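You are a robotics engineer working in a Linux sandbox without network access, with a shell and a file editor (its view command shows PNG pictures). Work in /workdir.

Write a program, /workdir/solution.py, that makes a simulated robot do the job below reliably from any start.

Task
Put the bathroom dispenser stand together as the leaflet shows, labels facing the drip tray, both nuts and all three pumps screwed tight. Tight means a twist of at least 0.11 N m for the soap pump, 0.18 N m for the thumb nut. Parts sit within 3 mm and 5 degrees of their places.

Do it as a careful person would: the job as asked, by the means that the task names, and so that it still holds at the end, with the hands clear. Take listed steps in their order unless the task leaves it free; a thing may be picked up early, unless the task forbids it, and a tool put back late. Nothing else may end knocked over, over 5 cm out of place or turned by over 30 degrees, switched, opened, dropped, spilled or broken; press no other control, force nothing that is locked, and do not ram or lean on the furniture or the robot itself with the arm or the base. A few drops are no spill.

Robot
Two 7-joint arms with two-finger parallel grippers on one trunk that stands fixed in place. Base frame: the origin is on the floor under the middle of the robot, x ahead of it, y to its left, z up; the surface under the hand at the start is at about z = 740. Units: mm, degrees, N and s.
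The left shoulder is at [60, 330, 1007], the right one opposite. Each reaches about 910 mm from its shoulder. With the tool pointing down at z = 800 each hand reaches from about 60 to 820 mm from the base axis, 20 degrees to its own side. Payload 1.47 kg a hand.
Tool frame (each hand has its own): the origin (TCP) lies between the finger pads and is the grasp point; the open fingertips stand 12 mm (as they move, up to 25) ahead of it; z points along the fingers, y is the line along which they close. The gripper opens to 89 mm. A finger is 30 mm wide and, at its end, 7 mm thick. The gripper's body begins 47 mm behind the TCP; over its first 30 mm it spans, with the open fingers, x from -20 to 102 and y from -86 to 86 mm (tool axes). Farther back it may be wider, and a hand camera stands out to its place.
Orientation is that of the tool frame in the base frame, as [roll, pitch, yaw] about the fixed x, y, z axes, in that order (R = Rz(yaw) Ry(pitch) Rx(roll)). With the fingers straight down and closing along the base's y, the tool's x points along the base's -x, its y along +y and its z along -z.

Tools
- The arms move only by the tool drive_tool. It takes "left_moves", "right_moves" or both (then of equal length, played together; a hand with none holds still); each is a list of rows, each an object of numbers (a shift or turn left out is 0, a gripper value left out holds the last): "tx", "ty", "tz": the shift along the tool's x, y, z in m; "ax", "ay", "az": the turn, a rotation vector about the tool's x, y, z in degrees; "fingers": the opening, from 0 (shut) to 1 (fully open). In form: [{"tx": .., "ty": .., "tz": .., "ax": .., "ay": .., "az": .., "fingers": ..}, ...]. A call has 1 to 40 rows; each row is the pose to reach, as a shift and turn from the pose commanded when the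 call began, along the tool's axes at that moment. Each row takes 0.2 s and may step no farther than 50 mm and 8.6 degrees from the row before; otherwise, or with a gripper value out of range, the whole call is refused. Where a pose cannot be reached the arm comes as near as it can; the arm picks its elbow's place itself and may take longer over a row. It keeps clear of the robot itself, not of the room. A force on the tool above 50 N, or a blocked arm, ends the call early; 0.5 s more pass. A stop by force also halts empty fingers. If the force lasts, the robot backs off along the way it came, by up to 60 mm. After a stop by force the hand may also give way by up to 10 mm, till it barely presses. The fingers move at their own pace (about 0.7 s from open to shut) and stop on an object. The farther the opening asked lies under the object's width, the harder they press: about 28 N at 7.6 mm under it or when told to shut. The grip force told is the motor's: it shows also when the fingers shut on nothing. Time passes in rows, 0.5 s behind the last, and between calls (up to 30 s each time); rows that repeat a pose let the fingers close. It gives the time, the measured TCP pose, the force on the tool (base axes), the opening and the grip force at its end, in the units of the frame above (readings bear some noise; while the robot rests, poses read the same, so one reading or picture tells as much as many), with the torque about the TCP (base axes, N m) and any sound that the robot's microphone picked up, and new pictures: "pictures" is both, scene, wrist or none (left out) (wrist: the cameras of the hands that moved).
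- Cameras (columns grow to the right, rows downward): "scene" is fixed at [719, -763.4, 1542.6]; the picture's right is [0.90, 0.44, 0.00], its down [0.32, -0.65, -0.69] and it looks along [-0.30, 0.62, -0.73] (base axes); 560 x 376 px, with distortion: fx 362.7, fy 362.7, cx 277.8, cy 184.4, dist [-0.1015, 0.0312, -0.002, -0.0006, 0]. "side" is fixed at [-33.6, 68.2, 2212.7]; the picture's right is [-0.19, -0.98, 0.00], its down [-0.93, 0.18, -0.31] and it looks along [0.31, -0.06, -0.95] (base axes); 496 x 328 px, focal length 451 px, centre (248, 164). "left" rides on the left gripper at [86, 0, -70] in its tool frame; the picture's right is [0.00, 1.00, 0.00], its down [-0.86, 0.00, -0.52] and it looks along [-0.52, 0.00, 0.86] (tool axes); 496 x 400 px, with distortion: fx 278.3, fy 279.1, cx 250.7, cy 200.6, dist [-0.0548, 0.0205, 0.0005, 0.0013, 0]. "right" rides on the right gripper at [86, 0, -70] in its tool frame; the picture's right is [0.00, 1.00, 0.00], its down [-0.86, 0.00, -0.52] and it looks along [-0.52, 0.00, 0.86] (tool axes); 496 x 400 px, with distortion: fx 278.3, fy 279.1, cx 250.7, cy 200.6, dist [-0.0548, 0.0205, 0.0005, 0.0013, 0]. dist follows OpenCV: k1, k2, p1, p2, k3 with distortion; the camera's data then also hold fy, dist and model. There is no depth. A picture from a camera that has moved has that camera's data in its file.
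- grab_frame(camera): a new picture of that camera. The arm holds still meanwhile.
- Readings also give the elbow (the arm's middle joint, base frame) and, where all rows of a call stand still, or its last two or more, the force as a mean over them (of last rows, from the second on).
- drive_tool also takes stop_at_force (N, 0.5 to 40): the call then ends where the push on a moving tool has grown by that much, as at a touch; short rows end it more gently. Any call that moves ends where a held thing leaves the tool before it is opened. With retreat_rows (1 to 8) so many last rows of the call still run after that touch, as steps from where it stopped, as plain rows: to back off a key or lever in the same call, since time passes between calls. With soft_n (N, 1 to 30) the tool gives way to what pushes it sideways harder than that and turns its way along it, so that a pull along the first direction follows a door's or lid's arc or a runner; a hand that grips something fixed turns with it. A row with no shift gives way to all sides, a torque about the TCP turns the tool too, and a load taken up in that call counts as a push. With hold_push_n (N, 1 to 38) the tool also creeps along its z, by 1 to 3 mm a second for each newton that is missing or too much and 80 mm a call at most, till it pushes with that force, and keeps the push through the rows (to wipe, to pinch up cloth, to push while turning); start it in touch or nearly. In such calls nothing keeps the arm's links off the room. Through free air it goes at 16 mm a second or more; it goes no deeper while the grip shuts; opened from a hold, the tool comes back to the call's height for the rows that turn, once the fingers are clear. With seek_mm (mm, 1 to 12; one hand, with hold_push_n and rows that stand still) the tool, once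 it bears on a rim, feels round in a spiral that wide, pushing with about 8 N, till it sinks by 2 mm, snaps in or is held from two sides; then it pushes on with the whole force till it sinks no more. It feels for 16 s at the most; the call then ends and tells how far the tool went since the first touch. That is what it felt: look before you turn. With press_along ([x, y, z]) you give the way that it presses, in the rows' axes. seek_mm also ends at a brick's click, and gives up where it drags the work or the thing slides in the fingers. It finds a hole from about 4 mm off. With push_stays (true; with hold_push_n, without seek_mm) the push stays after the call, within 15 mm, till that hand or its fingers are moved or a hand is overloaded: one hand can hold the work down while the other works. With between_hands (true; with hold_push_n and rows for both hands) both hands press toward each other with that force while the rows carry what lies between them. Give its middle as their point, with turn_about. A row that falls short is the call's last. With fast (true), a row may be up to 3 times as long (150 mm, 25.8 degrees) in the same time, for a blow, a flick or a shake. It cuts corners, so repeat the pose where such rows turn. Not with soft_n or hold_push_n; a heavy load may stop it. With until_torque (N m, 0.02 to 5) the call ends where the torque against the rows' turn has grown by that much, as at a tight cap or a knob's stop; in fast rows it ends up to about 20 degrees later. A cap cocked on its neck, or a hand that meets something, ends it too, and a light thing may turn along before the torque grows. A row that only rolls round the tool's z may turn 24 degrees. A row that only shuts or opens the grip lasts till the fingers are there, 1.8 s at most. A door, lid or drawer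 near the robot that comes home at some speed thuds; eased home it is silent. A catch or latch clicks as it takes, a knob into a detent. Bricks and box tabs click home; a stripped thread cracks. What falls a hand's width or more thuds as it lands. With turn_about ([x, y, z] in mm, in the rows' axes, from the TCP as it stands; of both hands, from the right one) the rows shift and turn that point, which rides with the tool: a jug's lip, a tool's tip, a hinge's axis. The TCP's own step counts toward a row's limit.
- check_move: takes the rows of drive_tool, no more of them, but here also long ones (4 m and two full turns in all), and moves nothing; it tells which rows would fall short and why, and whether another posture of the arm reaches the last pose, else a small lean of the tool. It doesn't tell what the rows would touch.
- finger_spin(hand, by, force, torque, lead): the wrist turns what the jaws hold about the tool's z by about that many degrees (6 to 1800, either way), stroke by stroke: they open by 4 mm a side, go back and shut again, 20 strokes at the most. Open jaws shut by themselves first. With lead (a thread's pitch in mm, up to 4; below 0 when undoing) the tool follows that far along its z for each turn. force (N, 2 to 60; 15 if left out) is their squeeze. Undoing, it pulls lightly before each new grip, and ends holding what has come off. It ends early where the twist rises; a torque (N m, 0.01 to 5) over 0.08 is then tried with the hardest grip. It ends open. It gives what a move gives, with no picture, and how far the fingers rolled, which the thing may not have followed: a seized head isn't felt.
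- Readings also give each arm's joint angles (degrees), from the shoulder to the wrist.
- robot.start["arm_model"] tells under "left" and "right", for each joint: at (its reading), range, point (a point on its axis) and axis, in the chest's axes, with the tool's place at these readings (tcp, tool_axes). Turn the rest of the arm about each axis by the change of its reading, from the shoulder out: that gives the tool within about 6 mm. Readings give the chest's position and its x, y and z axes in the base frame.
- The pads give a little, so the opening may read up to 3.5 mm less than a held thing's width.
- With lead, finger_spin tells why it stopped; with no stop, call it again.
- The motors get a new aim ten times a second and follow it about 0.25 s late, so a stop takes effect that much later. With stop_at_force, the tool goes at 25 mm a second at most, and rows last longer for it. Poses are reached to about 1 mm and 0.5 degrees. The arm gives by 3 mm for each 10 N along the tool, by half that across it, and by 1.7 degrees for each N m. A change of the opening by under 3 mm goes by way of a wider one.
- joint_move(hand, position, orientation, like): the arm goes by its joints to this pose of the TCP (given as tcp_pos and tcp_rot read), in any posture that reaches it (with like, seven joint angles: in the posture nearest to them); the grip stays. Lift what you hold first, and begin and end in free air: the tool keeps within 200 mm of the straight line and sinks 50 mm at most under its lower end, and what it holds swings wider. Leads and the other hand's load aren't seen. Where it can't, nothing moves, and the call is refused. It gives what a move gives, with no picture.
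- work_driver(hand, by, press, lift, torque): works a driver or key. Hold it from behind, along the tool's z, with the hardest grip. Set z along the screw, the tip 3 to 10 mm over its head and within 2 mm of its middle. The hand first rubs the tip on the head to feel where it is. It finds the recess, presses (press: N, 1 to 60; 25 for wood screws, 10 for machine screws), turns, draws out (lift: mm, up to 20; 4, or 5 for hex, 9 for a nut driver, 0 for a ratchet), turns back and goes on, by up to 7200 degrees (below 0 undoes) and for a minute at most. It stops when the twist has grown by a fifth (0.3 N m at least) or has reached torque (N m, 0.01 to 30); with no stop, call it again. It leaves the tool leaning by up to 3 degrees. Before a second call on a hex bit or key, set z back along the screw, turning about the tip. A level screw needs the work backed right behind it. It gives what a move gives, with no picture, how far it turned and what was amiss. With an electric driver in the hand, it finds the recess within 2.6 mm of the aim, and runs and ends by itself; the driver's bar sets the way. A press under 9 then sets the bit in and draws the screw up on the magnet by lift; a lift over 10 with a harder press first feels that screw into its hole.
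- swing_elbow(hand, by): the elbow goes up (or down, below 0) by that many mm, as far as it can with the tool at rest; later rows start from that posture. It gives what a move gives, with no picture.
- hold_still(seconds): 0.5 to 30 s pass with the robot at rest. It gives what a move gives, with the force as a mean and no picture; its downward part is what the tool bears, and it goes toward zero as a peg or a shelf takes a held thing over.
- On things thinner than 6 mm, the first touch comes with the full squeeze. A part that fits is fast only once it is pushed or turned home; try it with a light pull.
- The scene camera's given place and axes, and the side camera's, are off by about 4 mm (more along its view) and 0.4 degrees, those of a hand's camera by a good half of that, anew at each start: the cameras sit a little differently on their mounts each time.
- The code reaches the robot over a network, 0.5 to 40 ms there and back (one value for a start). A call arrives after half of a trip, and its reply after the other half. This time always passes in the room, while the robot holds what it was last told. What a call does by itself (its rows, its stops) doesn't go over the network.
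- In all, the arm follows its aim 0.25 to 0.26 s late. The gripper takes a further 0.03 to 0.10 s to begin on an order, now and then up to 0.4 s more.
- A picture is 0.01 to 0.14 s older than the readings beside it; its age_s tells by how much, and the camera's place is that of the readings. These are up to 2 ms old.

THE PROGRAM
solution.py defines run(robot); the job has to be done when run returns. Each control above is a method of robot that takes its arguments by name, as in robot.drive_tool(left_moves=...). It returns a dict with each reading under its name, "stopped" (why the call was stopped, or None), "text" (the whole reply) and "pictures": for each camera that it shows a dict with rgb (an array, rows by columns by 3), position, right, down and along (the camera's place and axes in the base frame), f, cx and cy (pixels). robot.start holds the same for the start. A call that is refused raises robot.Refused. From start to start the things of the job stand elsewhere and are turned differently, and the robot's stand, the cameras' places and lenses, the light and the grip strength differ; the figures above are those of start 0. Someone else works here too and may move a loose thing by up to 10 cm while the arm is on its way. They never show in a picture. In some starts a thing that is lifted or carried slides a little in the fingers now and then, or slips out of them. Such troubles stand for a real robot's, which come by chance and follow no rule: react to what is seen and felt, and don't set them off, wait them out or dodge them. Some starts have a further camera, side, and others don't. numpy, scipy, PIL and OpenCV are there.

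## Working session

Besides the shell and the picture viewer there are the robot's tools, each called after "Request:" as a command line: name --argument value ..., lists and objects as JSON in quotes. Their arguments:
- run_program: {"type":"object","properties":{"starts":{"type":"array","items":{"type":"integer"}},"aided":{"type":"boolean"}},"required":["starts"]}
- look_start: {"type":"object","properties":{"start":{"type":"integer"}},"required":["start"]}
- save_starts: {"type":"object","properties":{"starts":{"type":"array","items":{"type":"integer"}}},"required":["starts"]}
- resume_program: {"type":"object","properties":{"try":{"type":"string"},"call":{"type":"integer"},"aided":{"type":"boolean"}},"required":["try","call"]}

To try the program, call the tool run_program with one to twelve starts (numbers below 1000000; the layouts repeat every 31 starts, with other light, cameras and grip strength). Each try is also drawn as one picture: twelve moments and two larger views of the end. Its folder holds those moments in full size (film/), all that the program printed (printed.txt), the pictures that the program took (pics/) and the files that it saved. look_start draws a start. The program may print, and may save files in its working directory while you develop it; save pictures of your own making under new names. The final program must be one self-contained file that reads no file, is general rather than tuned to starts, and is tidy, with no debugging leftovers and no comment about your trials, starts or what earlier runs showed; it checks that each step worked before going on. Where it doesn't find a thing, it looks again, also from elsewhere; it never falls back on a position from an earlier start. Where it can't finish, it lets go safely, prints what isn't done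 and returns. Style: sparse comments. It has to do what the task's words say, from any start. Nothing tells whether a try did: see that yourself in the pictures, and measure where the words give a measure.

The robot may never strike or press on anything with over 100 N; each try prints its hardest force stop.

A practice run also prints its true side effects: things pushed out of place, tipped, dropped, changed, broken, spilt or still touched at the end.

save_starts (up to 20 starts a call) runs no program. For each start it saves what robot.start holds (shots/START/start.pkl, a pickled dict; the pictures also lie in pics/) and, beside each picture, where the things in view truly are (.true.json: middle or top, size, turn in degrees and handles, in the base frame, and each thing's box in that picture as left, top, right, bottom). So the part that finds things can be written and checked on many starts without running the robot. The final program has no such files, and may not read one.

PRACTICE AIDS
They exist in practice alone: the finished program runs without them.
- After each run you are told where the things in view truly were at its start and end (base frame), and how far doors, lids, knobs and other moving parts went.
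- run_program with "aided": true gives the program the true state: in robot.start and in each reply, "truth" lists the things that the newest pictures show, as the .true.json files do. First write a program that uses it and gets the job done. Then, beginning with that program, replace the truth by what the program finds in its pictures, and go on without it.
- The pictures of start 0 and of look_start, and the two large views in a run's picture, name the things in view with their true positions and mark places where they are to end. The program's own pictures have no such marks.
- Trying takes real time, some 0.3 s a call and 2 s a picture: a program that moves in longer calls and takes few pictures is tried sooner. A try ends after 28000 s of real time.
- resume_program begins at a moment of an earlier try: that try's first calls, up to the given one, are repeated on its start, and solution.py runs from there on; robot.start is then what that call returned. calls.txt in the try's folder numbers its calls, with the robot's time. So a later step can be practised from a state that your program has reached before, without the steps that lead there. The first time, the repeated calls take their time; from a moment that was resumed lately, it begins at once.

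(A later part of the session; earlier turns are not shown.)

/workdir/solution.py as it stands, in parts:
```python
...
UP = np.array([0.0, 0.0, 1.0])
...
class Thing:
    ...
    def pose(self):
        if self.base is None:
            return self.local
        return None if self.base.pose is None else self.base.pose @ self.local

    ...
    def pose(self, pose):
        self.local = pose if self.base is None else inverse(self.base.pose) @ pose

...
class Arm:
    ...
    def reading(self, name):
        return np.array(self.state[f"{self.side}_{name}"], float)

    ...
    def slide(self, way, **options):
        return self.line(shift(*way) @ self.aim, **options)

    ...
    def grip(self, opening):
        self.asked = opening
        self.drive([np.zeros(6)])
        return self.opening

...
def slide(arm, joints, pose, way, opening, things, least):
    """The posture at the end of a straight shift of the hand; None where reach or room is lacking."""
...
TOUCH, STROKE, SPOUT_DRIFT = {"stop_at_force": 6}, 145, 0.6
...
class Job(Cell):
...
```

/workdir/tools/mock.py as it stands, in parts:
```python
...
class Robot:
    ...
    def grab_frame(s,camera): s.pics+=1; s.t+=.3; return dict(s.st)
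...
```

```bash
cd /workdir; cat src/p4_arm.py; cat src/x_debug.py; cat tools/bd.sh tools/bs.sh tools/ed.py
```

```text
# ---------------------------------------------------------------- arms

FELL_SHORT = "the hand fell short"
OTHER_ARM = 225.0


def about(axis, point, angles):
    """Poses that turn about a line, one for each angle."""
    poses = np.tile(np.eye(4), (len(angles), 1, 1))
    poses[:, :3, :3] = Rotation.from_rotvec(np.outer(angles, axis), degrees=True).as_matrix()
    poses[:, :3, 3] = point - poses[:, :3, :3] @ point
    return poses


def signed_angle(a, b, axis):
    return np.degrees(np.arctan2(np.sum(np.cross(a, b) * axis, -1), np.sum(a * b, -1)))


class Chain:
    """An arm's kinematics. Its postures keep the elbow up, in the plane of shoulder and wrist."""

    def __init__(self, model, chest):
        self.limits = np.array(model["range"], float)
        self.axes, self.points = unit(model["axis"]) @ chest[:3, :3].T, apply(chest, model["point"])
        self.tool = chest @ frame(aimed(model["tool_axes"][2], model["tool_axes"][0]), model["tcp"])
        links = self.links(-np.array([model["at"]]))[0]
        self.axes = np.einsum("kij,kj->ki", links[:, :3, :3], self.axes)
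        self.points = np.einsum("kij,kj->ki", links[:, :3, :3], self.points) + links[:, :3, 3]
        self.tool, self.shoulder = links[6] @ self.tool, self.points[1]

    def links(self, joints):
        steps = [about(*joint) for joint in zip(self.axes, self.points, np.transpose(joints))]
        return np.stack(list(itertools.accumulate(steps, np.matmul)), 1)

    def forward(self, joints):
        return self.links(joints)[:, 6] @ self.tool

    def reaching(self, wrist):
        """Azimuth, upper arm's rise and forearm's rise that bring the wrist here, and the reach left over."""
        upper, fore = (d[0] + 1j * d[2] for d in (self.points[3] - self.shoulder, self.points[5] - self.points[3]))
        d = wrist - self.shoulder
        span = norm(d[..., :2]) + 1j * d[..., 2]
        cosine = (abs(upper) ** 2 + abs(span) ** 2 - abs(fore) ** 2) / (2 * abs(upper) * abs(span))
        elbow = abs(upper) * np.exp(1j * (np.angle(span) + np.arccos(np.clip(cosine, -1, 1))))
        spare = abs(upper) + abs(fore) - abs(span)
        return np.arctan2(d[..., 1], d[..., 0]), np.angle(elbow / upper), np.angle((span - elbow) / fore), spare

    def solve(self, poses, near=None, spare=6):
        """Joint angles for each pose; NaN where it is out of reach, or too near the other shoulder."""
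        def wrist(moves):
            point = moves[..., :3, :3] @ self.points[5] + moves[..., :3, 3]
            azimuth, upper, fore, left = self.reaching(point)
            rise = fore + np.arctan2(self.axes[4, 2], self.axes[4, 0])
            forearm = np.stack([np.cos(rise) * np.cos(azimuth), np.cos(rise) * np.sin(azimuth), np.sin(rise)], -1)
            left = np.minimum(left, norm(point[..., :2] - self.shoulder[:2] * [1, -1]) - OTHER_ARM)
            return azimuth, upper, fore, left, forearm, moves[..., :3, :3] @ self.axes[5]

        moves = np.reshape(poses, (-1, 4, 4)) @ inverse(self.tool)
        rolls = np.linspace(*self.limits[6] + [4, -4], 58)
        *_, forearm, hinge = wrist(moves[:, None] @ about(self.axes[6], self.points[6], -rolls))
        skew = np.sum(forearm * hinge, -1)
        rows, cols = np.nonzero(skew[:, :-1] * skew[:, 1:] < 0)
        result = np.full((len(moves), 7), np.nan)
        if not len(rows):
            return result
        roll = rolls[cols] + (rolls[1] - rolls[0]) * skew[rows, cols] / (skew[rows, cols] - skew[rows, cols + 1])
        azimuth, upper, fore, left, forearm, hinge = wrist(moves[rows] @ about(self.axes[6], self.points[6], -roll))
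        level = np.c_[-np.sin(azimuth), np.cos(azimuth), 0 * azimuth] * self.axes[5, 1]
        ahead = moves[rows, :3, :3] @ self.axes[6]
        joints = np.c_[np.degrees(azimuth) * self.axes[0, 2], -np.degrees(upper) * self.axes[1, 1], 0 * roll,
                       np.degrees(upper - fore) * self.axes[3, 1], signed_angle(level, hinge, forearm),
                       signed_angle(forearm * (self.axes[4] @ self.axes[6]), ahead, hinge), roll]
        joints[:, 3] = (joints[:, 3] + 90) % 360 - 90
        good = (left > spare) & np.all((joints > self.limits[:, 0] + 4) & (joints < self.limits[:, 1] - 4), 1)
        if near is None:
            cost = np.abs(joints[:, 4])
        else:
            cost = np.abs(joints - np.broadcast_to(near, result.shape)[rows]).max(1)
        order = np.argsort(-cost[good])
        result[rows[good][order]] = joints[good][order]
        return result


class Arm:
    """One arm's readings and moves. Its aim is the pose last commanded."""

    def __init__(self, robot, state, side):
        self.robot, self.state, self.side = robot, state, side
        self.outward = 1 if side == "left" else -1
        chest = frame(np.transpose(state["chest axes"]), state["chest position"])
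        self.chain = Chain(state["arm_model"][side], chest)
        self.mount, self.aim, self.asked, self.held = np.zeros(6), self.pose, self.opening, None

    def reading(self, name):
        return np.array(self.state[f"{self.side}_{name}"], float)

    @property
    def pose(self):
        return frame(Rotation.from_euler("xyz", self.reading("tcp_rot"), degrees=True).as_matrix(),
                     self.reading("tcp_pos"))

    @property
    def joints(self):
        return self.reading("joint angles")

    @property
    def posture(self):
        """The joint angles that the chain gives for the aim."""
        joints = self.chain.solve(self.aim, self.joints, spare=0)[0]
        return joints if np.abs(joints - self.joints).max() < 90 else self.joints

    @property
    def opening(self):
        return float(self.reading("grip_width"))

    @property
    def empty(self):
        return self.opening < 2

    @property
    def wound(self):
        """The last joint's angle, counted clockwise as seen from behind the hand."""
        return self.joints[6] * np.sign(self.chain.axes[6] @ self.chain.tool[:3, 2])

    def call(self, name, **arguments):
        try:
            reply = getattr(self.robot, name)(**arguments)
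        except self.robot.Refused as refusal:
            raise Trouble(f"the {self.side} arm refused {name}: {refusal}") from refusal
        self.state.update(reply)
        return reply

    def look(self, table_from):
        picture = self.call("grab_frame", camera=self.side)["pictures"][self.side]
        return View(picture, self.mount, self.pose, self.opening, table_from)

    def send(self, twists, **options):
        rows = [dict(zip(("tx", "ty", "tz", "ax", "ay", "az"), (twist / np.repeat([1000, 1], 3)).tolist()),
                     fingers=float(np.clip(self.asked / OPEN, 0, 1))) for twist in np.array(twists, float)]
        return self.call("drive_tool", **{f"{self.side}_moves": rows}, **options)["stopped"]

    @property
    def lag(self):
        """How far the hand is from its aim, beyond what the force on it explains."""
        return norm((self.aim - self.pose)[:3, 3]) - 0.3 * norm(self.reading("ft_force"))

    def drive(self, twists, **options):
        """Sends rows of shift and turn from the aim; gives the reason if it was stopped."""
        stopped = self.send(twists, **options)
        self.aim = self.aim @ shift(*twists[-1][:3]) @ turn(*twists[-1][3:])
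        if not stopped and "hold_push_n" not in options and self.lag > 4:
            stopped = self.send([np.zeros(6)])
        if not stopped and "hold_push_n" not in options:
            stopped = FELL_SHORT if self.lag > 15 or norm(rotation_between(self.aim, self.pose)) > 8 else None
        if stopped or "hold_push_n" in options or self.lag > 4:
            self.aim = self.pose
        if self.held and self.empty:
            raise Trouble(f"the {self.held.name} slipped out")
        return stopped

    def follow(self, poses, **options):
        for first in range(0, len(poses), 40):
            steps = [inverse(self.aim) @ pose for pose in poses[first:first + 40]]
            stopped = self.drive([np.r_[step[:3, 3], rotation_between(np.eye(4), step)] for step in steps], **options)
            if stopped:
                return stopped
        return None

    def line(self, goal, step=25, **options):
        far, angle = norm(goal[:3, 3] - self.aim[:3, 3]), norm(rotation_between(self.aim, goal))
        count = int(max(far / step, angle / min(8, step))) + 1
        return self.follow([blend(self.aim, goal, (i + 1) / count) for i in range(count)], **options)

    def slide(self, way, **options):
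        return self.line(shift(*way) @ self.aim, **options)

    def line_up(self, goal, within=0.6, angle=0.4, **options):
        """Corrects what the readings show to be left of the way to the goal. Small moves overshoot."""
        for attempt in range(5):
            offset, askew = (goal - self.pose)[:3, 3], rotation_between(self.pose, goal)
            askew *= norm(askew) > angle and attempt < 2
            if norm(offset * [1, 1, 0.3]) < within and not askew.any():
                break
            offset *= np.interp(norm(offset), (1.5, 3), (0.7, 1))
            stopped = self.line(nudged(self.aim, np.r_[offset, askew]), **options)
            if stopped or norm(self.reading("ft_force")[:2]) > 4:
                return stopped
        return None

    def raise_elbow(self):
        if abs(self.joints[2]) > 35:
            self.call("swing_elbow", hand=self.side, by=300)

    def travel(self, path, room):
        """Drives the tool along the poses that these postures give, slowly where there is little room."""
        poses = self.chain.forward(path)
        turns = Rotation.from_matrix(poses[1:, :3, :3] @ np.swapaxes(poses[:-1, :3, :3], 1, 2)).magnitude()
        rows = np.max([norm(np.diff(poses[:, :3, 3], axis=0)) / 47, np.degrees(turns) / 8.1,
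                       np.abs(np.diff(path, axis=0)).max(1) / 11], 0)
        room = ndimage.minimum_filter1d(np.r_[10, room[1:-1], 10], 7)
        done = np.r_[0, np.cumsum(rows * np.interp(room[1:], (8, 30), (2.2, 1)) + 1e-6)]
        marks = np.linspace(0, done[-1], int(done[-1]) + 2)[1:]
        return self.follow(self.chain.forward(np.transpose([np.interp(marks, done, angles) for angles in path.T])))

    def roll(self, angle, step=23.5, **options):
        count = int(abs(angle) / step) + 1
        return self.drive([(0, 0, 0, 0, 0, angle * (i + 1) / count) for i in range(count)], **options)

    def grip(self, opening):
        self.asked = opening
        self.drive([np.zeros(6)])
        return self.opening

    def jump(self, joints):
        goal = self.chain.forward(joints[None])[0]
        angles = Rotation.from_matrix(goal[:3, :3]).as_euler("xyz", degrees=True)
        stopped = self.call("joint_move", hand=self.side, position=goal[:3, 3].tolist(),
                            orientation=angles.tolist(), like=joints.tolist())["stopped"]
        self.aim = self.pose if stopped else goal
        return stopped


# ================================================================ development logging
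import resource, pickle, time, traceback, sys
np.set_printoptions(suppress=True,linewidth=200,precision=1)
_LOG=open('log.txt','w'); _D={'n':0,'job':None,'depth':0,'t':0,'truth':[], 'sum':[]}
def _log(*a): print(f"{_D['n']:4d} {_D['t']:6.1f}"+' '*(1+_D['depth']),*a,file=_LOG,flush=True)
_call=Arm.call
def _c(self,name,**k):
    _D['n']+=1
    try: o=_call(self,name,**k)
    except Trouble as e: _D['n']-=1; _log('REFUSED',e); raise
    _D['t']=o.get('time_s',_D['t'])
    if 'truth' in o and name=='grab_frame': _D['truth']=o['truth']
    if name!='grab_frame':
        rows=k.get(self.side+'_moves',[]); opt={a:b for a,b in k.items() if not a.endswith('_moves') and a not in('position','orientation','like','hand')}
        extra=[l for l in o['text'].split('\n') if l and not l.startswith(('time_s','left_','right_','chest','left joints','right joints','truth'))]
        last=np.array([rows[-1][a]*m for a,m in zip(('tx','ty','tz','ax','ay','az'),[1e3]*3+[1]*3)]) if rows else ''
        _log(f"> {self.side[0]} {name[:5]}{len(rows)} {last} {opt or ''} @{self.pose[:3,3]} q{self.joints.round().astype(int)} F{self.reading('ft_force')} T{self.state[self.side+'_torque']} w{self.opening}",*extra)
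    return o
Arm.call=_c
_look=Arm.look
def _l(self,*a):
    v=_look(self,*a); j=_D['job']; v.n=_D['n']; _log('look',self.side,v.eye)
    pickle.dump(dict(n=_D['n'],side=self.side,tool=self.pose,opening=self.opening,table_from=a[0],mount=self.mount.copy(),truth=_D['truth'],
        poses=[(t.name,t.pose,t.fitted) for t in j.things],held=j.held and j.things.index(j.held),lost=[i for i,t in enumerate(j.things) if t.pose is None],stack=[f.name for f in traceback.extract_stack() if f.name not in ('g','_l','_i')][-6:]),open('looks.pkl','ab'))
    return v
Arm.look=_l
def _desc(t):
    if t.pose is None: return t.name+' None'
    s=f"{t.name} {t.middle} yaw{yaw_of(t.pose):.1f} tilt{angle_between(t.pose[:3,2],UP):.1f}"
    c=[u for u in _D['truth'] if t.name in u['name']]
    if c:
        u=min(c,key=lambda u:norm(u['centre']-t.middle)); s+=f" | true {u['centre']} {u['yaw']} {u['tilt']} err{t.middle-u['centre']}"
    return s
def _show(x):
    if isinstance(x,Thing): return _desc(x)
    if isinstance(x,Pick): return f"pick({x.arm.side} w{x.grasp.width} at{x.grasp.pose[:3,3]} z{x.grasp.pose[:3,2]} lift{x.lift})"
    if isinstance(x,Grasp): return f"grasp({x.pose[:3,3]} z{np.round(x.pose[:3,2],2).tolist()})"
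    if isinstance(x,Place): return f"place({x.target.poses[x.index][:3,3]} base={x.target.base and x.target.base.name})"
    if isinstance(x,(bool,np.bool_,int,str)): return str(x)
    if isinstance(x,(float,np.floating)): return f'{x:.2f}'
    return ''
def _wrap(cls,name,enter=True):
    f=getattr(cls,name)
    def g(self,*a,**k):
        if enter: _log(name,*filter(None,map(_show,a)))
        _D['depth']+=1; t0=time.process_time()
        try: r=f(self,*a,**k)
        except Trouble as e: _D['depth']-=1; _log('!!',name,e); raise
        except Exception: _D['depth']-=1; _log('!! BUG',traceback.format_exc()); print('BUG',name); raise
        _D['depth']-=1; t0=time.process_time()-t0
        _log('=',name,_show(r),*[_show(x) for x in (a[:1] if name!='in_hand' else [self.held]) if isinstance(x,Thing)],(self.held.local-inverse(a[0].pose))[:3,3] if name=='in_hand' else '',f'cpu{t0:.0f}' if t0>2 else ''); return r
    setattr(cls,name,g)
for _n in 'take put screw lower tighten hunt bring install fasten draw_stand_near read_label make_sure get_bearings measure_stand set_aside aim_spout inspect nudge spout_error trim_spout uncover slide_holder turn_loose review recover'.split(): _wrap(Job,_n)
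for _n in 'in_hand confirm spot plan_step check_stand'.split(): _wrap(Job,_n,False)
def _wf(name):
    f=globals()[name]
    def g(t,*a,**k):
        r=f(t,*a,**k); _D[name]=r
        if sys._getframe(1).f_code.co_name in('confirm','in_seat','make_sure','review','put','measure_stand','aim_spout'): _log('   ',name,_show(r),_desc(t) if name in('fit','best_fit','settle_upright') else '')
        return r
    globals()[name]=g
for _n in 'best_fit fit support settle_upright evidence in_seat'.split(): _wf(_n)
_pm=plan_move
def plan_move(arms,thing,target,things,*a,**k):
    r=_pm(arms,thing,target,things,*a,**k)
    if r is None and target.base is None:
        _log('no spot move',_desc(thing),len(exits(thing,things)),len(pick_options(arms,thing,things,ROOMY)),len(target.poses))
        pickle.dump(dict(n=_D['n'],pose=thing.pose,poses=[(t.name,t.pose,t.fitted) for t in _D['job'].things],joints=[x.joints for x in arms]),open('noplan.pkl','ab'))
    return r
def _timed(name):
    f=getattr(Job,name)
    def g(self,*a):
        n,t=_D['n'],_D['t']
        try: return f(self,*a)
        finally:
            if _D['n']>n: _D['sum'].append(f"{name[0]}{n}:{_D['t']-t:.0f}")
            if name=='get_bearings':
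                for x in self.things: _log('known',_desc(x))
                _log('mounts',[np.round(r.mount,2).tolist() for r in self.arms],self.area.tolist())
    setattr(Job,name,g)
for _n in 'get_bearings draw_stand_near install fasten recover'.split(): _timed(_n)
_init=Job.__init__
def _ii(self,r): _init(self,r); _D['job']=self
Job.__init__=_ii
_run=run
def run(robot):
    t0=time.process_time()
    try: _run(robot)
    except Exception: traceback.print_exc(limit=-4); _log(traceback.format_exc())
    print(' '.join(_D['sum']),f"t{_D['t']:.0f} cpu{time.process_time()-t0:.0f} mem{resource.getrusage(0).ru_maxrss//1000}")
#!/bin/bash
cd /workdir; cat src/p[0-9]*.py src/x_debug.py > solution.py; python3 -m py_compile solution.py
#!/bin/bash
# bs.sh STOP_AT CAP tray bottle bar nut pump
cd /workdir; (cat src/p[0-9]*.py src/x_debug.py; echo "STOP_AT,CAP,DROP='$1',$2,dict(Tray=$3,Bottle=$4,Bar=$5,Nut=$6,Pump=$7)"; cat src/x_stress.py) > solution.py; python3 -m py_compile solution.py
def sub(path, old, new, count=1):
    path='/workdir/'+path if not path.startswith('/') else path
    s=open(path).read()
    assert old in s, (path, old[:70])
    open(path,'w').write(s.replace(old,new,count))
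def between(path, a, b, new):
    path='/workdir/'+path
    s=open(path).read(); i=s.index(a); j=s.index(b,i) if b else len(s)
    open(path,'w').write(s[:i]+new+s[j:])
p1,p2,p3,p4,p5,p6,p7=['src/'+n+'.py' for n in 'p1_geometry p2_parts p3_fit p4_arm p5_room p6_cell p7_job'.split()]
```

```bash
cd /workdir; sed -n '/^class Thing/,/^class View/p' src/p1_geometry.py | head -150; sed -n '/^def in_seat/,/^def [a-z_]*(/p;/^def settle/,/^def [a-z_]*(/p;/^def find_in_hand/,/^def [a-z_]*(/p' src/p3_fit.py; grep -n "class Socket" -A22 src/p1_geometry.py
```

```text
class Thing:
    """Solids give its bulk, marks its further edges, rests the ways in which it can lie on a table.

    Probes are pairs of a shade and the points that show it; holds are where fingers can take it.
    Fallen on other things, it may lie at one of its pitches, and rolled in one of its ways.
    It moves along with its base, which is a hand or the stand; the stand's riders add to its outline.
    """
    name, colour, solids, marks, probes, holds = "", None, [], [], [], []
    rests, set_downs, mistaken_for, period, loose, sure = [np.eye(4)], [np.eye(4)], [], 180, True, 0.3
    pitches, rolled, highest, spine, yaw_step, target, hard_to_take = (), [], 0, None, 5, None, False

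    def __init__(self, pose=None):
        self.base, self.local, self.riders, self.views, self.lost_at, self.screwed = None, pose, [], [], None, 0
        corners = np.vstack([s.corners for s in self.solids])
        self.bounds = Box(*np.c_[corners.min(0), corners.max(0)])
        self.spine = self.bounds.corners if self.spine is None else self.spine

    @property
    def pose(self):
        if self.base is None:
            return self.local
        return None if self.base.pose is None else self.base.pose @ self.local

    @pose.setter
    def pose(self, pose):
        self.local = pose if self.base is None else inverse(self.base.pose) @ pose

    def attach(self, base):
        if self.fitted:
            self.base.riders.remove(self)
        pose, self.base = self.pose, base
        self.pose = pose
        if self.fitted:
            base.riders.append(self)

    @property
    def fitted(self):
        return isinstance(self.base, Thing)

    @property
    def seated(self):
        return self.target is not None and self.target.holds(self)

    @property
    def flat(self):
        """Whether it stands the right way up, on the table or on its rest."""
        return any(np.allclose(self.pose[2], (*UP, TABLE + rest[2, 3]), 0, 1e-4) for rest in self.rests)

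    def tumbles(self):
        """Ways in which it may lie on other things."""
        for pitch in self.pitches:
            tilted = turn(y=pitch) @ shift(*-self.bounds.mid)
            lowest = apply(tilted, self.skin(10))[:, 2].min()
            yield from (shift(z=height - lowest) @ tilted for height in range(0, self.highest + 1, 6))

    def placed_at(self, pose):
        twin = copy.copy(self)
        twin.pose = pose
        return twin

    def lose(self, where=None):
        if where is not None or self.pose is not None:
            self.lost_at = self.middle if where is None else where
        self.attach(None)
        self.pose, self.views = None, []

    @property
    def middle(self):
        return apply(self.pose, self.bounds.mid)

    @property
    def corners(self):
        return apply(self.pose, np.vstack([s.corners for s in self.solids]))

    def distance(self, points, within=np.inf):
        local = apply(inverse(self.pose), points)
        d = self.bounds.distance(local)
        near = d < within
        if near.any():
            d[near] = np.min([s.distance(local[near]) for s in self.solids], 0)
        return d

    def entry(self, eye, rays):
        eye, rays = apply(inverse(self.pose), eye), rays @ self.pose[:3, :3] + 1e-9
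        enter = self.bounds.entry(eye, rays)
        met = np.isfinite(enter)
        if met.any():
            enter[met] = np.min([s.entry(eye, rays[met]) for s in self.solids], 0)
        return enter

    def hides(self, eye, points):
        return self.entry(eye, points - eye) < 1

    def outline(self, eye, gap):
        pose = self.pose
        rows = np.vstack([part.outline(apply(inverse(pose), eye), gap) for part in self.solids + self.marks])
        rows = np.c_[apply(pose, rows[:, :3]), rows[:, 3:6] @ pose[:3, :3].T, rows[:, 6]]
        return np.vstack([rows] + [rider.outline(eye, gap) for rider in self.riders])

    @classmethod
    @functools.cache
    def skin(cls, gap):
        return np.vstack([s.skin(gap) for s in cls.solids])
def settle(thing, views, blockers):
    """Fits the thing from where it roughly is; gives how well edges and shades bear the result out."""
    if isinstance(thing, Pump):
        fit(thing, views, blockers, TUMBLED, (6, 3))
        best_fit(thing, spout_turns(thing, views, blockers), views, blockers, TUMBLED, (3, 1.5, 1))
    else:
        moves, basis = (thing.mistaken_for, FLAT) if thing.flat else (thing.rolled, TUMBLED)
        best_fit(thing, [thing.pose] + [thing.pose @ move for move in moves], views, blockers, basis, (6, 3, 1.5, 1))
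    return support(thing, views, blockers)


def settle_upright(thing, views, blockers):
def in_seat(thing, views, blockers):
    """Refines the pose of a thing that is taken to be in its seat; False if the views don't bear that out."""
    height, score = thing.pose[2, 3], settle_upright(thing, views, blockers)
    seated, backing = thing.pose, evidence(thing, views, blockers)
    fit(thing, views, blockers, TUMBLED)
    askew = not thing.seated and evidence(thing, views, blockers) > 1.3 * backing
    thing.pose = seated
    return thing.seated and not askew and score > 0.24 and abs(seated[2, 3] - height) < 2.8


def find_in_hand(thing, expected, view, opening):
def find_in_hand(thing, expected, view, opening):
    """A held thing's pose in the tool's frame, as it may have sunk or swung; None if it isn't there."""
    def fitted(far, tilt):
        model.pose, give = tool @ shift(*far * sink) @ turn_about(pads, y=tilt) @ expected, 3.5 if far or tilt else 1.5
        if model.distance(apply(tool, pads[None]))[0] > 12:
            return 0, 0, None
        basis = freedom((give, 0.3, give), (0.3 + play, give, 0.3 + play), tool[:3, :3])
        basis[:3] += np.cross(np.radians(basis[3:].T), model.pose[:3, 3] - apply(tool, pads)).T
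        score = fit(model, [view], [], np.c_[basis, np.r_[0, 0, 0, 5 * play * model.pose[:3, 2]]], (6, 3, 1.5, 1))
        local = inverse(tool) @ model.pose
        moved, swung = norm(apply(local @ inverse(expected), pads) - pads), angle_between(local[:3, 2], expected[:3, 2])
        likely = 1 - 0.25 * ramp(moved, 2, 10) - 0.2 * ramp(swung, 4, 15)
        return likely * score * np.sum(edge_shares(model, [view], []) - 0.1), score, local

    tool, pads, sink = view.tool, (finger_reach(opening) - 7) * UP, -view.tool[2, :3] * [1, 0, 1]
    model, play = (HeldPump(tool @ expected), 1) if isinstance(thing, Pump) else (type(thing)(pose=tool @ expected), 0)
    if len(edge_shares(model, [view], [])) < 30:
        return expected
    results = [fitted(far, 0) for far in (0, 7, 16, 26, 36, 46)]
    if max(score for _, score, _ in results) < 0.5:
        results += [fitted(far, sense * tilt) for far in (0, 7, 20) for tilt in (10, 20, 30, 42) for sense in (-1, 1)]
    _, score, local = max(results, key=lambda result: result[0])
    return local if score > 0.25 else None


def unsteadiness(thing, known):
160:class Socket(Box):
161-    """A box that is open from top to bottom."""
162-
163-    def distance(self, points):
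164-        to_wall = np.min(self.half[:2] - 3 - np.abs(points - self.mid)[..., :2], -1)
165-        return np.maximum(super().distance(points), to_wall)
166-
167-
168-class Cylinder:
169-    def __init__(self, radius, z, x=0, y=0, tone=0, edges=True):
170-        self.radius, self.mid, self.half = radius, np.array([x, y, np.mean(z)]), np.ptp(z) / 2
171-        self.tone, self.edges = tone, edges
172-        self.corners = np.vstack([self.mid + radius * circle(16) + s * self.half * UP for s in (-1, 1)])
173-
174-    def distance(self, points):
175-        p = points - self.mid
176-        r, z = norm(p[..., :2]) - self.radius, np.abs(p[..., 2]) - self.half
177-        return np.hypot(np.maximum(r, 0), np.maximum(z, 0)) + np.minimum(np.maximum(r, z), 0)
178-
179-    def entry(self, eye, rays):
180-        o = eye - self.mid
181-        a, b = np.sum(rays[:, :2] ** 2, 1), rays[:, :2] @ o[:2]
182-        root = np.sqrt(np.maximum(b * b - a * (o[:2] @ o[:2] - (self.radius - 0.4) ** 2), 0))
```

```bash
cd /workdir; cat src/x_stress.py; cat src/p[0-9]*.py > solution.py; cat >> solution.py <<'EOF'

def run(robot):
    np.set_printoptions(suppress=True, precision=2, linewidth=200)
    job = Job(robot)
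    arm = [a for a in job.arms if 25 < a.opening < 40][0]
    arm.asked = 0
    def show(tag):
        print(tag, arm.side, arm.pose[:3, 3], 'z', arm.pose[:3, 2], 'y', arm.pose[:3, 1], 'F', arm.reading('ft_force'), arm.reading('torque'), arm.opening)
        r = robot.grab_frame(camera=arm.side)
        for t in r['truth']:
            if 'tray' in t['name'] or 'stand' in t['name']:
                print('    ', {k: v for k, v in t.items() if k in ('name', 'centre', 'yaw', 'tilt', 'size')})
    show('start')
    print(arm.slide(-26 * UP, step=4, **TOUCH)); show('down')
    arm.grip(42); show('open')
    arm.slide(40 * UP); show('up')
EOF
```

```text
# ================================================================ stress: lets things fall
_S={'left':None,'rng':None,'count':collections.Counter()}
_take=Job.take
def _t(self,thing,pick):
    if _S['rng'] is None: _S['rng']=np.random.default_rng(int(abs(self.stand.pose[0,3])*1000))
    _S['left']=None; _take(self,thing,pick); r=_S['rng']
    if _S['count'][id(thing)]<2 and r.random()<DROP[type(thing).__name__]/(1+_S['count'][id(thing)]): _S['left']=r.uniform(0.5,11)
Job.take=_t
_send=Arm.send
def _s(self,twists,**o):
    if self.held and _S['left'] is not None and self.asked==0 and 'hold_push_n' not in o:
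        tw=np.array(twists,float); dur=max(.2*len(tw),norm(tw[-1,:3])/25*('stop_at_force' in o))
        if _S['left']<dur:
            k=int(_S['left']/dur*len(tw)); _S['left']=None; _S['count'][id(self.held)]+=1
            rows=[dict(zip(("tx","ty","tz","ax","ay","az"),(t/np.repeat([1000,1],3)).tolist()),fingers=0 if i<k else (self.opening+9)/OPEN) for i,t in enumerate(tw[:k+4])]
            self.call('drive_tool',**{f'{self.side}_moves':rows},**o); _log('DROP',self.held.name,self.pose[:3,3],f'{k}/{len(tw)}')
            _send(self,[np.zeros(6)]); return 'left'
        _S['left']-=dur+.6
    return _send(self,twists,**o)
Arm.send=_s
class _Enough(BaseException): pass
_fasten=Job.fasten
def _f(self,parts,target,thread):
    if STOP_AT=='nut' or STOP_AT=='pump' and thread.lift: raise _Enough
    _fasten(self,parts,target,thread)
Job.fasten=_f
_inst=Job.install
def _is(self,part):
    if STOP_AT==part.name: raise _Enough
    _inst(self,part)
Job.install=_is
_rec=Job.recover
def _r(self):
    if _D['t']>CAP: print('CAP'); raise _Enough
    _rec(self)
Job.recover=_r
_run2=run
def run(robot):
    try: _run2(robot)
    except _Enough: _D['job'].finish(); print(' '.join(_D['sum']),f"t{_D['t']:.0f}")
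```

Request:
resume_program --try "044_start2009" --call 55 --aided true

```text
start 2009: the program ran to its end; ended at 122 s after 7 calls; force stops 0; side effects: none; picture: runs/045_start2009/film.png
truly, at the start (base frame, mm): dispenser stand middle [498.0, -10.0, 803.0], turned 105.0 degrees; shampoo bottle middle [405.0, 211.0, 798.0], turned 97.0 degrees; conditioner bottle middle [699.0, 102.0, 798.0], turned -34.0 degrees; body wash bottle middle [704.0, -146.0, 798.0], turned 51.0 degrees; lock bar middle [654.0, 311.0, 757.0], turned -113.0 degrees; drip tray middle [531.0, -406.0, 748.0], turned -115.0 degrees; soap pump middle [604.0, -436.0, 758.0], turned -135.0 degrees; soap pump middle [656.0, -486.0, 758.0], turned -34.0 degrees; soap pump middle [538.0, -291.0, 790.0], turned -54.0 degrees; thumb nut middle [487.0, -259.0, 749.0], turned 80.0 degrees; thumb nut middle [438.0, -308.0, 749.0], turned 94.0 degrees
truly, at the end (base frame, mm): dispenser stand middle [498.0, -10.0, 803.0], turned 105.0 degrees; shampoo bottle middle [405.0, 211.0, 798.0], turned 97.0 degrees; conditioner bottle middle [699.0, 102.0, 798.0], turned -34.0 degrees; body wash bottle middle [704.0, -146.0, 798.0], turned 51.0 degrees; lock bar middle [654.0, 311.0, 757.0], turned -113.0 degrees; drip tray middle [526.0, -2.0, 760.0], turned -75.0 degrees; soap pump middle [604.0, -436.0, 758.0], turned -135.0 degrees; soap pump middle [656.0, -486.0, 758.0], turned -34.0 degrees; soap pump middle [538.0, -291.0, 790.0], turned -54.0 degrees; thumb nut middle [487.0, -259.0, 749.0], turned 80.0 degrees; thumb nut middle [438.0, -308.0, 749.0], turned 94.0 degrees; bar rest middle [654.0, 311.0, 747.0], turned -113.0 degrees; leaflet middle [923.0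, 179.0, 873.0], turned -95.0 degrees
start right [514.4  47.4 796.9] z [-0.  0. -1.] y [ 0.96  0.27 -0.  ] F [-0.6  0.2  0.2] [ 0.02 -0.01 -0.01] 33.8
     {'name': 'dispenser stand', 'centre': [498.0, -10.0, 803.0], 'size': [284.0, 112.0, 126.0], 'yaw': 105.0, 'tilt': 0}
     {'name': 'drip tray', 'centre': [528.0, -1.0, 773.0], 'size': [180.0, 34.0, 16.0], 'yaw': -74.0, 'tilt': 0}
stopped in row 4 (right hand): the force on the tool changed by as much as was asked; the commanded pose now lies on the row's line, as far along as the tool got
down right [515.4  47.9 790.8] z [-0.  0. -1.] y [ 0.96  0.27 -0.  ] F [-0.4 -0.3  0.7] [0.04 0.03 0.03] 33.8
     {'name': 'dispenser stand', 'centre': [498.0, -10.0, 803.0], 'size': [284.0, 112.0, 126.0], 'yaw': 105.0, 'tilt': 0}
     {'name': 'drip tray', 'centre': [529.0, -1.0, 767.0], 'size': [180.0, 34.0, 16.0], 'yaw': -74.0, 'tilt': 0}
open right [515.9  48.1 791.2] z [ 0.  0. -1.] y [0.96 0.27 0.  ] F [1.6 0.  0.5] [ 0.   -0.01 -0.02] 41.4
     {'name': 'dispenser stand', 'centre': [498.0, -10.0, 803.0], 'size': [284.0, 112.0, 126.0], 'yaw': 105.0, 'tilt': 0}
     {'name': 'drip tray', 'centre': [526.0, -2.0, 760.0], 'size': [180.0, 34.0, 16.0], 'yaw': -75.0, 'tilt': 0}
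up right [517.   48.1 831.6] z [ 0.  0. -1.] y [0.96 0.27 0.  ] F [-0.4  0.3 -0.4] [0.02 0.   0.01] 41.9
     {'name': 'dispenser stand', 'centre': [498.0, -10.0, 803.0], 'size': [284.0, 112.0, 126.0], 'yaw': 105.0, 'tilt': 0}
     {'name': 'drip tray', 'centre': [526.0, -2.0, 760.0], 'size': [180.0, 34.0, 16.0], 'yaw': -75.0, 'tilt': 0}
```

```bash
cd /workdir; cp old/solution_043.py solution.py; ls runs | tail -5; for d in runs/04[0-2]*; do [ -f $d/log.txt ] && { echo $d; grep -A26 "put drip tray.*base=stand" $d/log.txt | grep -E "put drip|in_hand|drive[4-9]|lower" | cut -c1-230 | head -7; }; done | head -80
```

```text
044_start2006
044_start2007
044_start2008
044_start2009
045_start2009
runs/041_start1026
  41  104.7    put drip tray [ 518.8 -321.1  793. ] yaw81.4 tilt0.1 | true [519.0, -321.0, 748.0] -99.0 0 err[-0.2 -0.1 45. ] grasp([ 0.   0.  32.4] z[0.0, 0.0, -1.0]) place([582.9  57.3 752. ] base=stand)
  43  108.8     = in_hand True drip tray [582.5  57.4 810.1] yaw92.7 tilt0.1 | true [583.0, 58.0, 810.0] -87.0 0 err[-0.5 -0.6  0.1] [ 0.2  0.8 -0.3] 
  44  109.7     lower 10.50 False
  48  114.1      > r drive7 [ 0.   0.  26.5  0.   0.   0. ] {'stop_at_force': 6} @[583.4  58.3 790.6] q[ 39  47  -3  78   3  55 123] F[-0.2 -0.5  0.2] T[0.05, 0.0, -0.04] w34.0 stopped in row 4 (right hand): the force on the tool 
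  48  114.1     = lower True  
runs/041_start1027
  96  228.6    put drip tray [ 553.3 -193.2  792.7] yaw162.1 tilt0.0 | true [554.0, -193.0, 748.0] -18.0 0 err[-0.7 -0.2 44.7] grasp([25.   0.  32.4] z[0.0, 0.0, -1.0]) place([614.3 114.2 752. ] base=stand)
  98  231.3     = in_hand True drip tray [616.  116.4 814.1] yaw-168.6 tilt1.1 | true [616.0, 116.0, 814.0] 11.0 1 err[-0.   0.4  0.1] [ 0.9 -0.1 -0.2] 
  99  232.2     lower 10.50 False
 104  237.6      > r drive7 [ 0.4 -0.1 25.7  0.   0.   0. ] {'stop_at_force': 6} @[589.8 109.7 790.8] q[36 57  6 60 -5 64 31] F[ 0.6 -1.1  0.3] T[0.03, 0.03, -0.01] w33.8 stopped in row 5 (right hand): the force on the tool change
 104  237.6     = lower True  
runs/041_start1030
  63  142.0    put drip tray [ 493.8 -228.6  793.7] yaw98.3 tilt0.1 | true [495.0, -227.0, 748.0] -82.0 0 err[-1.2 -1.6 45.7] grasp([25.   0.  32.4] z[0.0, 0.0, -1.0]) place([629.6  37.  752. ] base=stand)
  65  147.0     = in_hand True drip tray [629.9  41.6 808.7] yaw-139.0 tilt0.1 | true [630.0, 41.0, 809.0] 41.0 0 err[-0.1  0.6 -0.3] [ 0.5 -0.2  0.5] 
  66  148.0     lower 10.50 False
  75  156.2      > r drive7 [ 0.1 -0.  26.7  0.   0.   0. ] {'stop_at_force': 6} @[610.3  21.1 790.8] q[30 47  4 77 -3 56 -7] F[ 0.  -0.8  0.1] T[0.01, -0.03, 0.03] w34.0 stopped in row 4 (right hand): the force on the tool change
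  75  156.2     = lower True  
runs/041_start226
  94  209.2    put drip tray [ 447.  -347.1  793.1] yaw79.5 tilt0.0 | true [449.0, -346.0, 748.0] -101.0 0 err[-2.  -1.1 45.1] grasp([ 0.   0.  32.4] z[0.0, 0.0, -1.0]) place([571.1 -70.7 752. ] base=stand)
  96  213.0     = in_hand True drip tray [570.7 -68.6 809.9] yaw168.4 tilt0.5 | true [570.0, -68.0, 810.0] -11.0 0 err[ 0.7 -0.6 -0.1] [ 0.3  0.1 -0.2] 
  97  213.9     lower 10.50 False
 100  217.6      > r drive7 [ 0.1 -0.  26.   0.   0.   0. ] {'stop_at_force': 6} @[572.1 -70.5 790.8] q[  8  35  22 102 -17  47  49] F[-0.8 -0.2  1. ] T[-0.04, 0.01, 0.01] w34.0 stopped in row 4 (right hand): the force on the tool
 100  217.6     = lower True  
runs/041_start227
  55  129.1    put drip tray [ 400.6 -497.3  791.8] yaw38.1 tilt0.0 | true [401.0, -498.0, 748.0] -142.0 0 err[-0.4  0.7 43.8] grasp([ 0.   0.  32.4] z[0.0, 0.0, -1.0]) place([570.4 -68.7 752. ] base=stand)
  58  135.4     = in_hand True drip tray [570.1 -66.  812.7] yaw171.5 tilt0.2 | true [570.0, -66.0, 812.0] -8.0 0 err[ 0.1 -0.   0.7] [-0.5  0.3 -1.3] 
  59  136.4     lower 10.50 False
  69  145.2      > r drive7 [ 0.1  0.  26.4  0.   0.   0. ] {'stop_at_force': 6} @[571.7 -68.8 790.8] q[ 46  35 -21 102  17  47  24] F[-0.3  0.2  0.1] T[-0.05, 0.02, -0.03] w34.2 stopped in row 4 (right hand): the force on the too
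  69  145.2     = lower True  
runs/042_start1023
  43  105.0    put drip tray [ 403.8 -345.8  793.6] yaw80.0 tilt0.0 | true [405.0, -347.0, 748.0] -100.0 0 err[-1.2  1.2 45.6] grasp([25.   0.  32.4] z[0.0, 0.0, -1.0]) place([562.  -87.1 752. ] base=stand)
  45  108.9     = in_hand True drip tray [561.  -85.4 809.9] yaw16.3 tilt0.1 | true [562.0, -85.0, 810.0] -164.0 0 err[-1.  -0.4 -0.1] [-0.8 -0.  -0.2] 
  46  109.9     lower 10.50 False
  55  118.0      > r drive7 [-0.1 -0.  26.1 -0.  -0.   0. ] {'stop_at_force': 6} @[587.5 -80.4 790.7] q[  3  37  26 100 -21  48  24] F[0.5 0.  0.5] T[0.02, 0.01, 0.02] w34.1 stopped in row 4 (right hand): the force on the tool cha
  55  118.0     = lower True  
runs/042_start228
 137  364.0    put drip tray [449.7 -76.3 793.1] yaw95.1 tilt0.0 | true [452.0, -76.0, 748.0] 95.0 0 err[-2.3 -0.3 45.1] grasp([ 0.   0.  32.4] z[0.0, 0.0, -1.0]) place([522.6  38.8 752. ] base=stand)
 138  366.2     > l drive7 [-107.5  -81.   -16.9   -0.    -0.     2. ]  @[521.9  36.4 835.1] q[ 26  24   7 108  -4  48 -52] F[ 0.2  0.7 -1. ] T[-0.01, 0.0, 0.01] w34.1
 139  366.2     = in_hand True drip tray [521.   36.3 809.8] yaw93.3 tilt0.5 | true [522.0, 36.0, 810.0] 93.0 0 err[-1.   0.3 -0.2] [0.1 0.8 0.7] 
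 141  367.8     lower 10.50 False
 148  374.4      > l drive7 [ 0.1  0.1 25.9  0.   0.   0. ] {'stop_at_force': 6} @[523.6  38.8 790.7] q[ 28  28   5 110  -4  42 -53] F[0.1 0.9 0.2] T[0.04, -0.03, 0.02] w34.1 stopped in row 4 (left hand): the force on the tool cha
 148  374.4     = lower True  
runs/042_start230
  42  105.9    put drip tray [ 473.7 -201.8  793.2] yaw87.5 tilt0.0 | true [476.0, -202.0, 748.0] -92.0 0 err[-2.3  0.2 45.2] grasp([ 0.   0.  32.4] z[0.0, 0.0, -1.0]) place([501.6  51.8 752. ] base=stand)
  44  109.5     = in_hand True drip tray [499.8  52.1 812. ] yaw31.3 tilt0.2 | true [500.0, 52.0, 812.0] -149.0 0 err[-0.2  0.1 -0. ] [-0.2  0.  -1.4] 
  45  110.5     lower 10.50 False
  49  114.9      > r drive7 [ 0.   0.  26.4  0.  -0.   0. ] {'stop_at_force': 6} @[502.1  51.9 790.9] q[ 25  36  18 100 -14  47  19] F[-0.5 -0.2  1. ] T[-0.03, -0.05, -0.02] w34.2 stopped in row 3 (right hand): the force on the to
  49  114.9     = lower True  
runs/042_start234
  57  145.2    put drip tray [ 444.8 -340.9  792.5] yaw96.2 tilt0.0 | true [445.0, -342.0, 748.0] -84.0 0 err[-0.2  1.1 44.5] grasp([ 0.   0.  32.4] z[0.0, 0.0, -1.0]) place([378.   15.1 752. ] base=stand)
  59  149.0     = in_hand True drip tray [375.4  18.6 810.4] yaw64.8 tilt0.2 | true [376.0, 18.0, 811.0] -115.0 0 err[-0.6  0.6 -0.6] [ 0.2 -0.4  0.1] 
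  60  149.9     lower 10.50 False
  66  155.6      > r drive7 [-0.1  0.  26.2  0.  -0.  -0. ] {'stop_at_force': 6} @[378.5  14.  790.8] q[ 14  19  33 128 -18  36  -4] F[ 0.4  0.1 -0.5] T[-0.01, 0.02, -0.01] w34.1 stopped in row 4 (right hand): the force on the too
  66  155.6     = lower True  
runs/042_start237
  51  120.0    put drip tray [ 495.9 -407.1  792. ] yaw96.6 tilt0.0 | true [497.0, -406.0, 748.0] -84.0 0 err[-1.1 -1.1 44. ] grasp([ 0.   0.  32.4] z[0.0, 0.0, -1.0]) place([468.6 -52.5 752. ] base=stand)
  53  125.0     = in_hand True drip tray [466.5 -52.8 811.5] yaw-144.1 tilt0.4 | true [466.0, -53.0, 811.0] 36.0 0 err[0.5 0.2 0.5] [-0.2  0.   0.1] 
  54  125.9     lower 10.50 False
  62  133.0      > r drive7 [ 0.1  0.  25.8  0.   0.   0. ] {'stop_at_force': 6} @[468.  -52.3 790.8] q[ 24  20  10 122  -6  38   3] F[ 0.3 -0.3  0.3] T[0.01, -0.01, -0.04] w33.8 stopped in row 4 (right hand): the force on the too
  62  133.0     = lower True  
```

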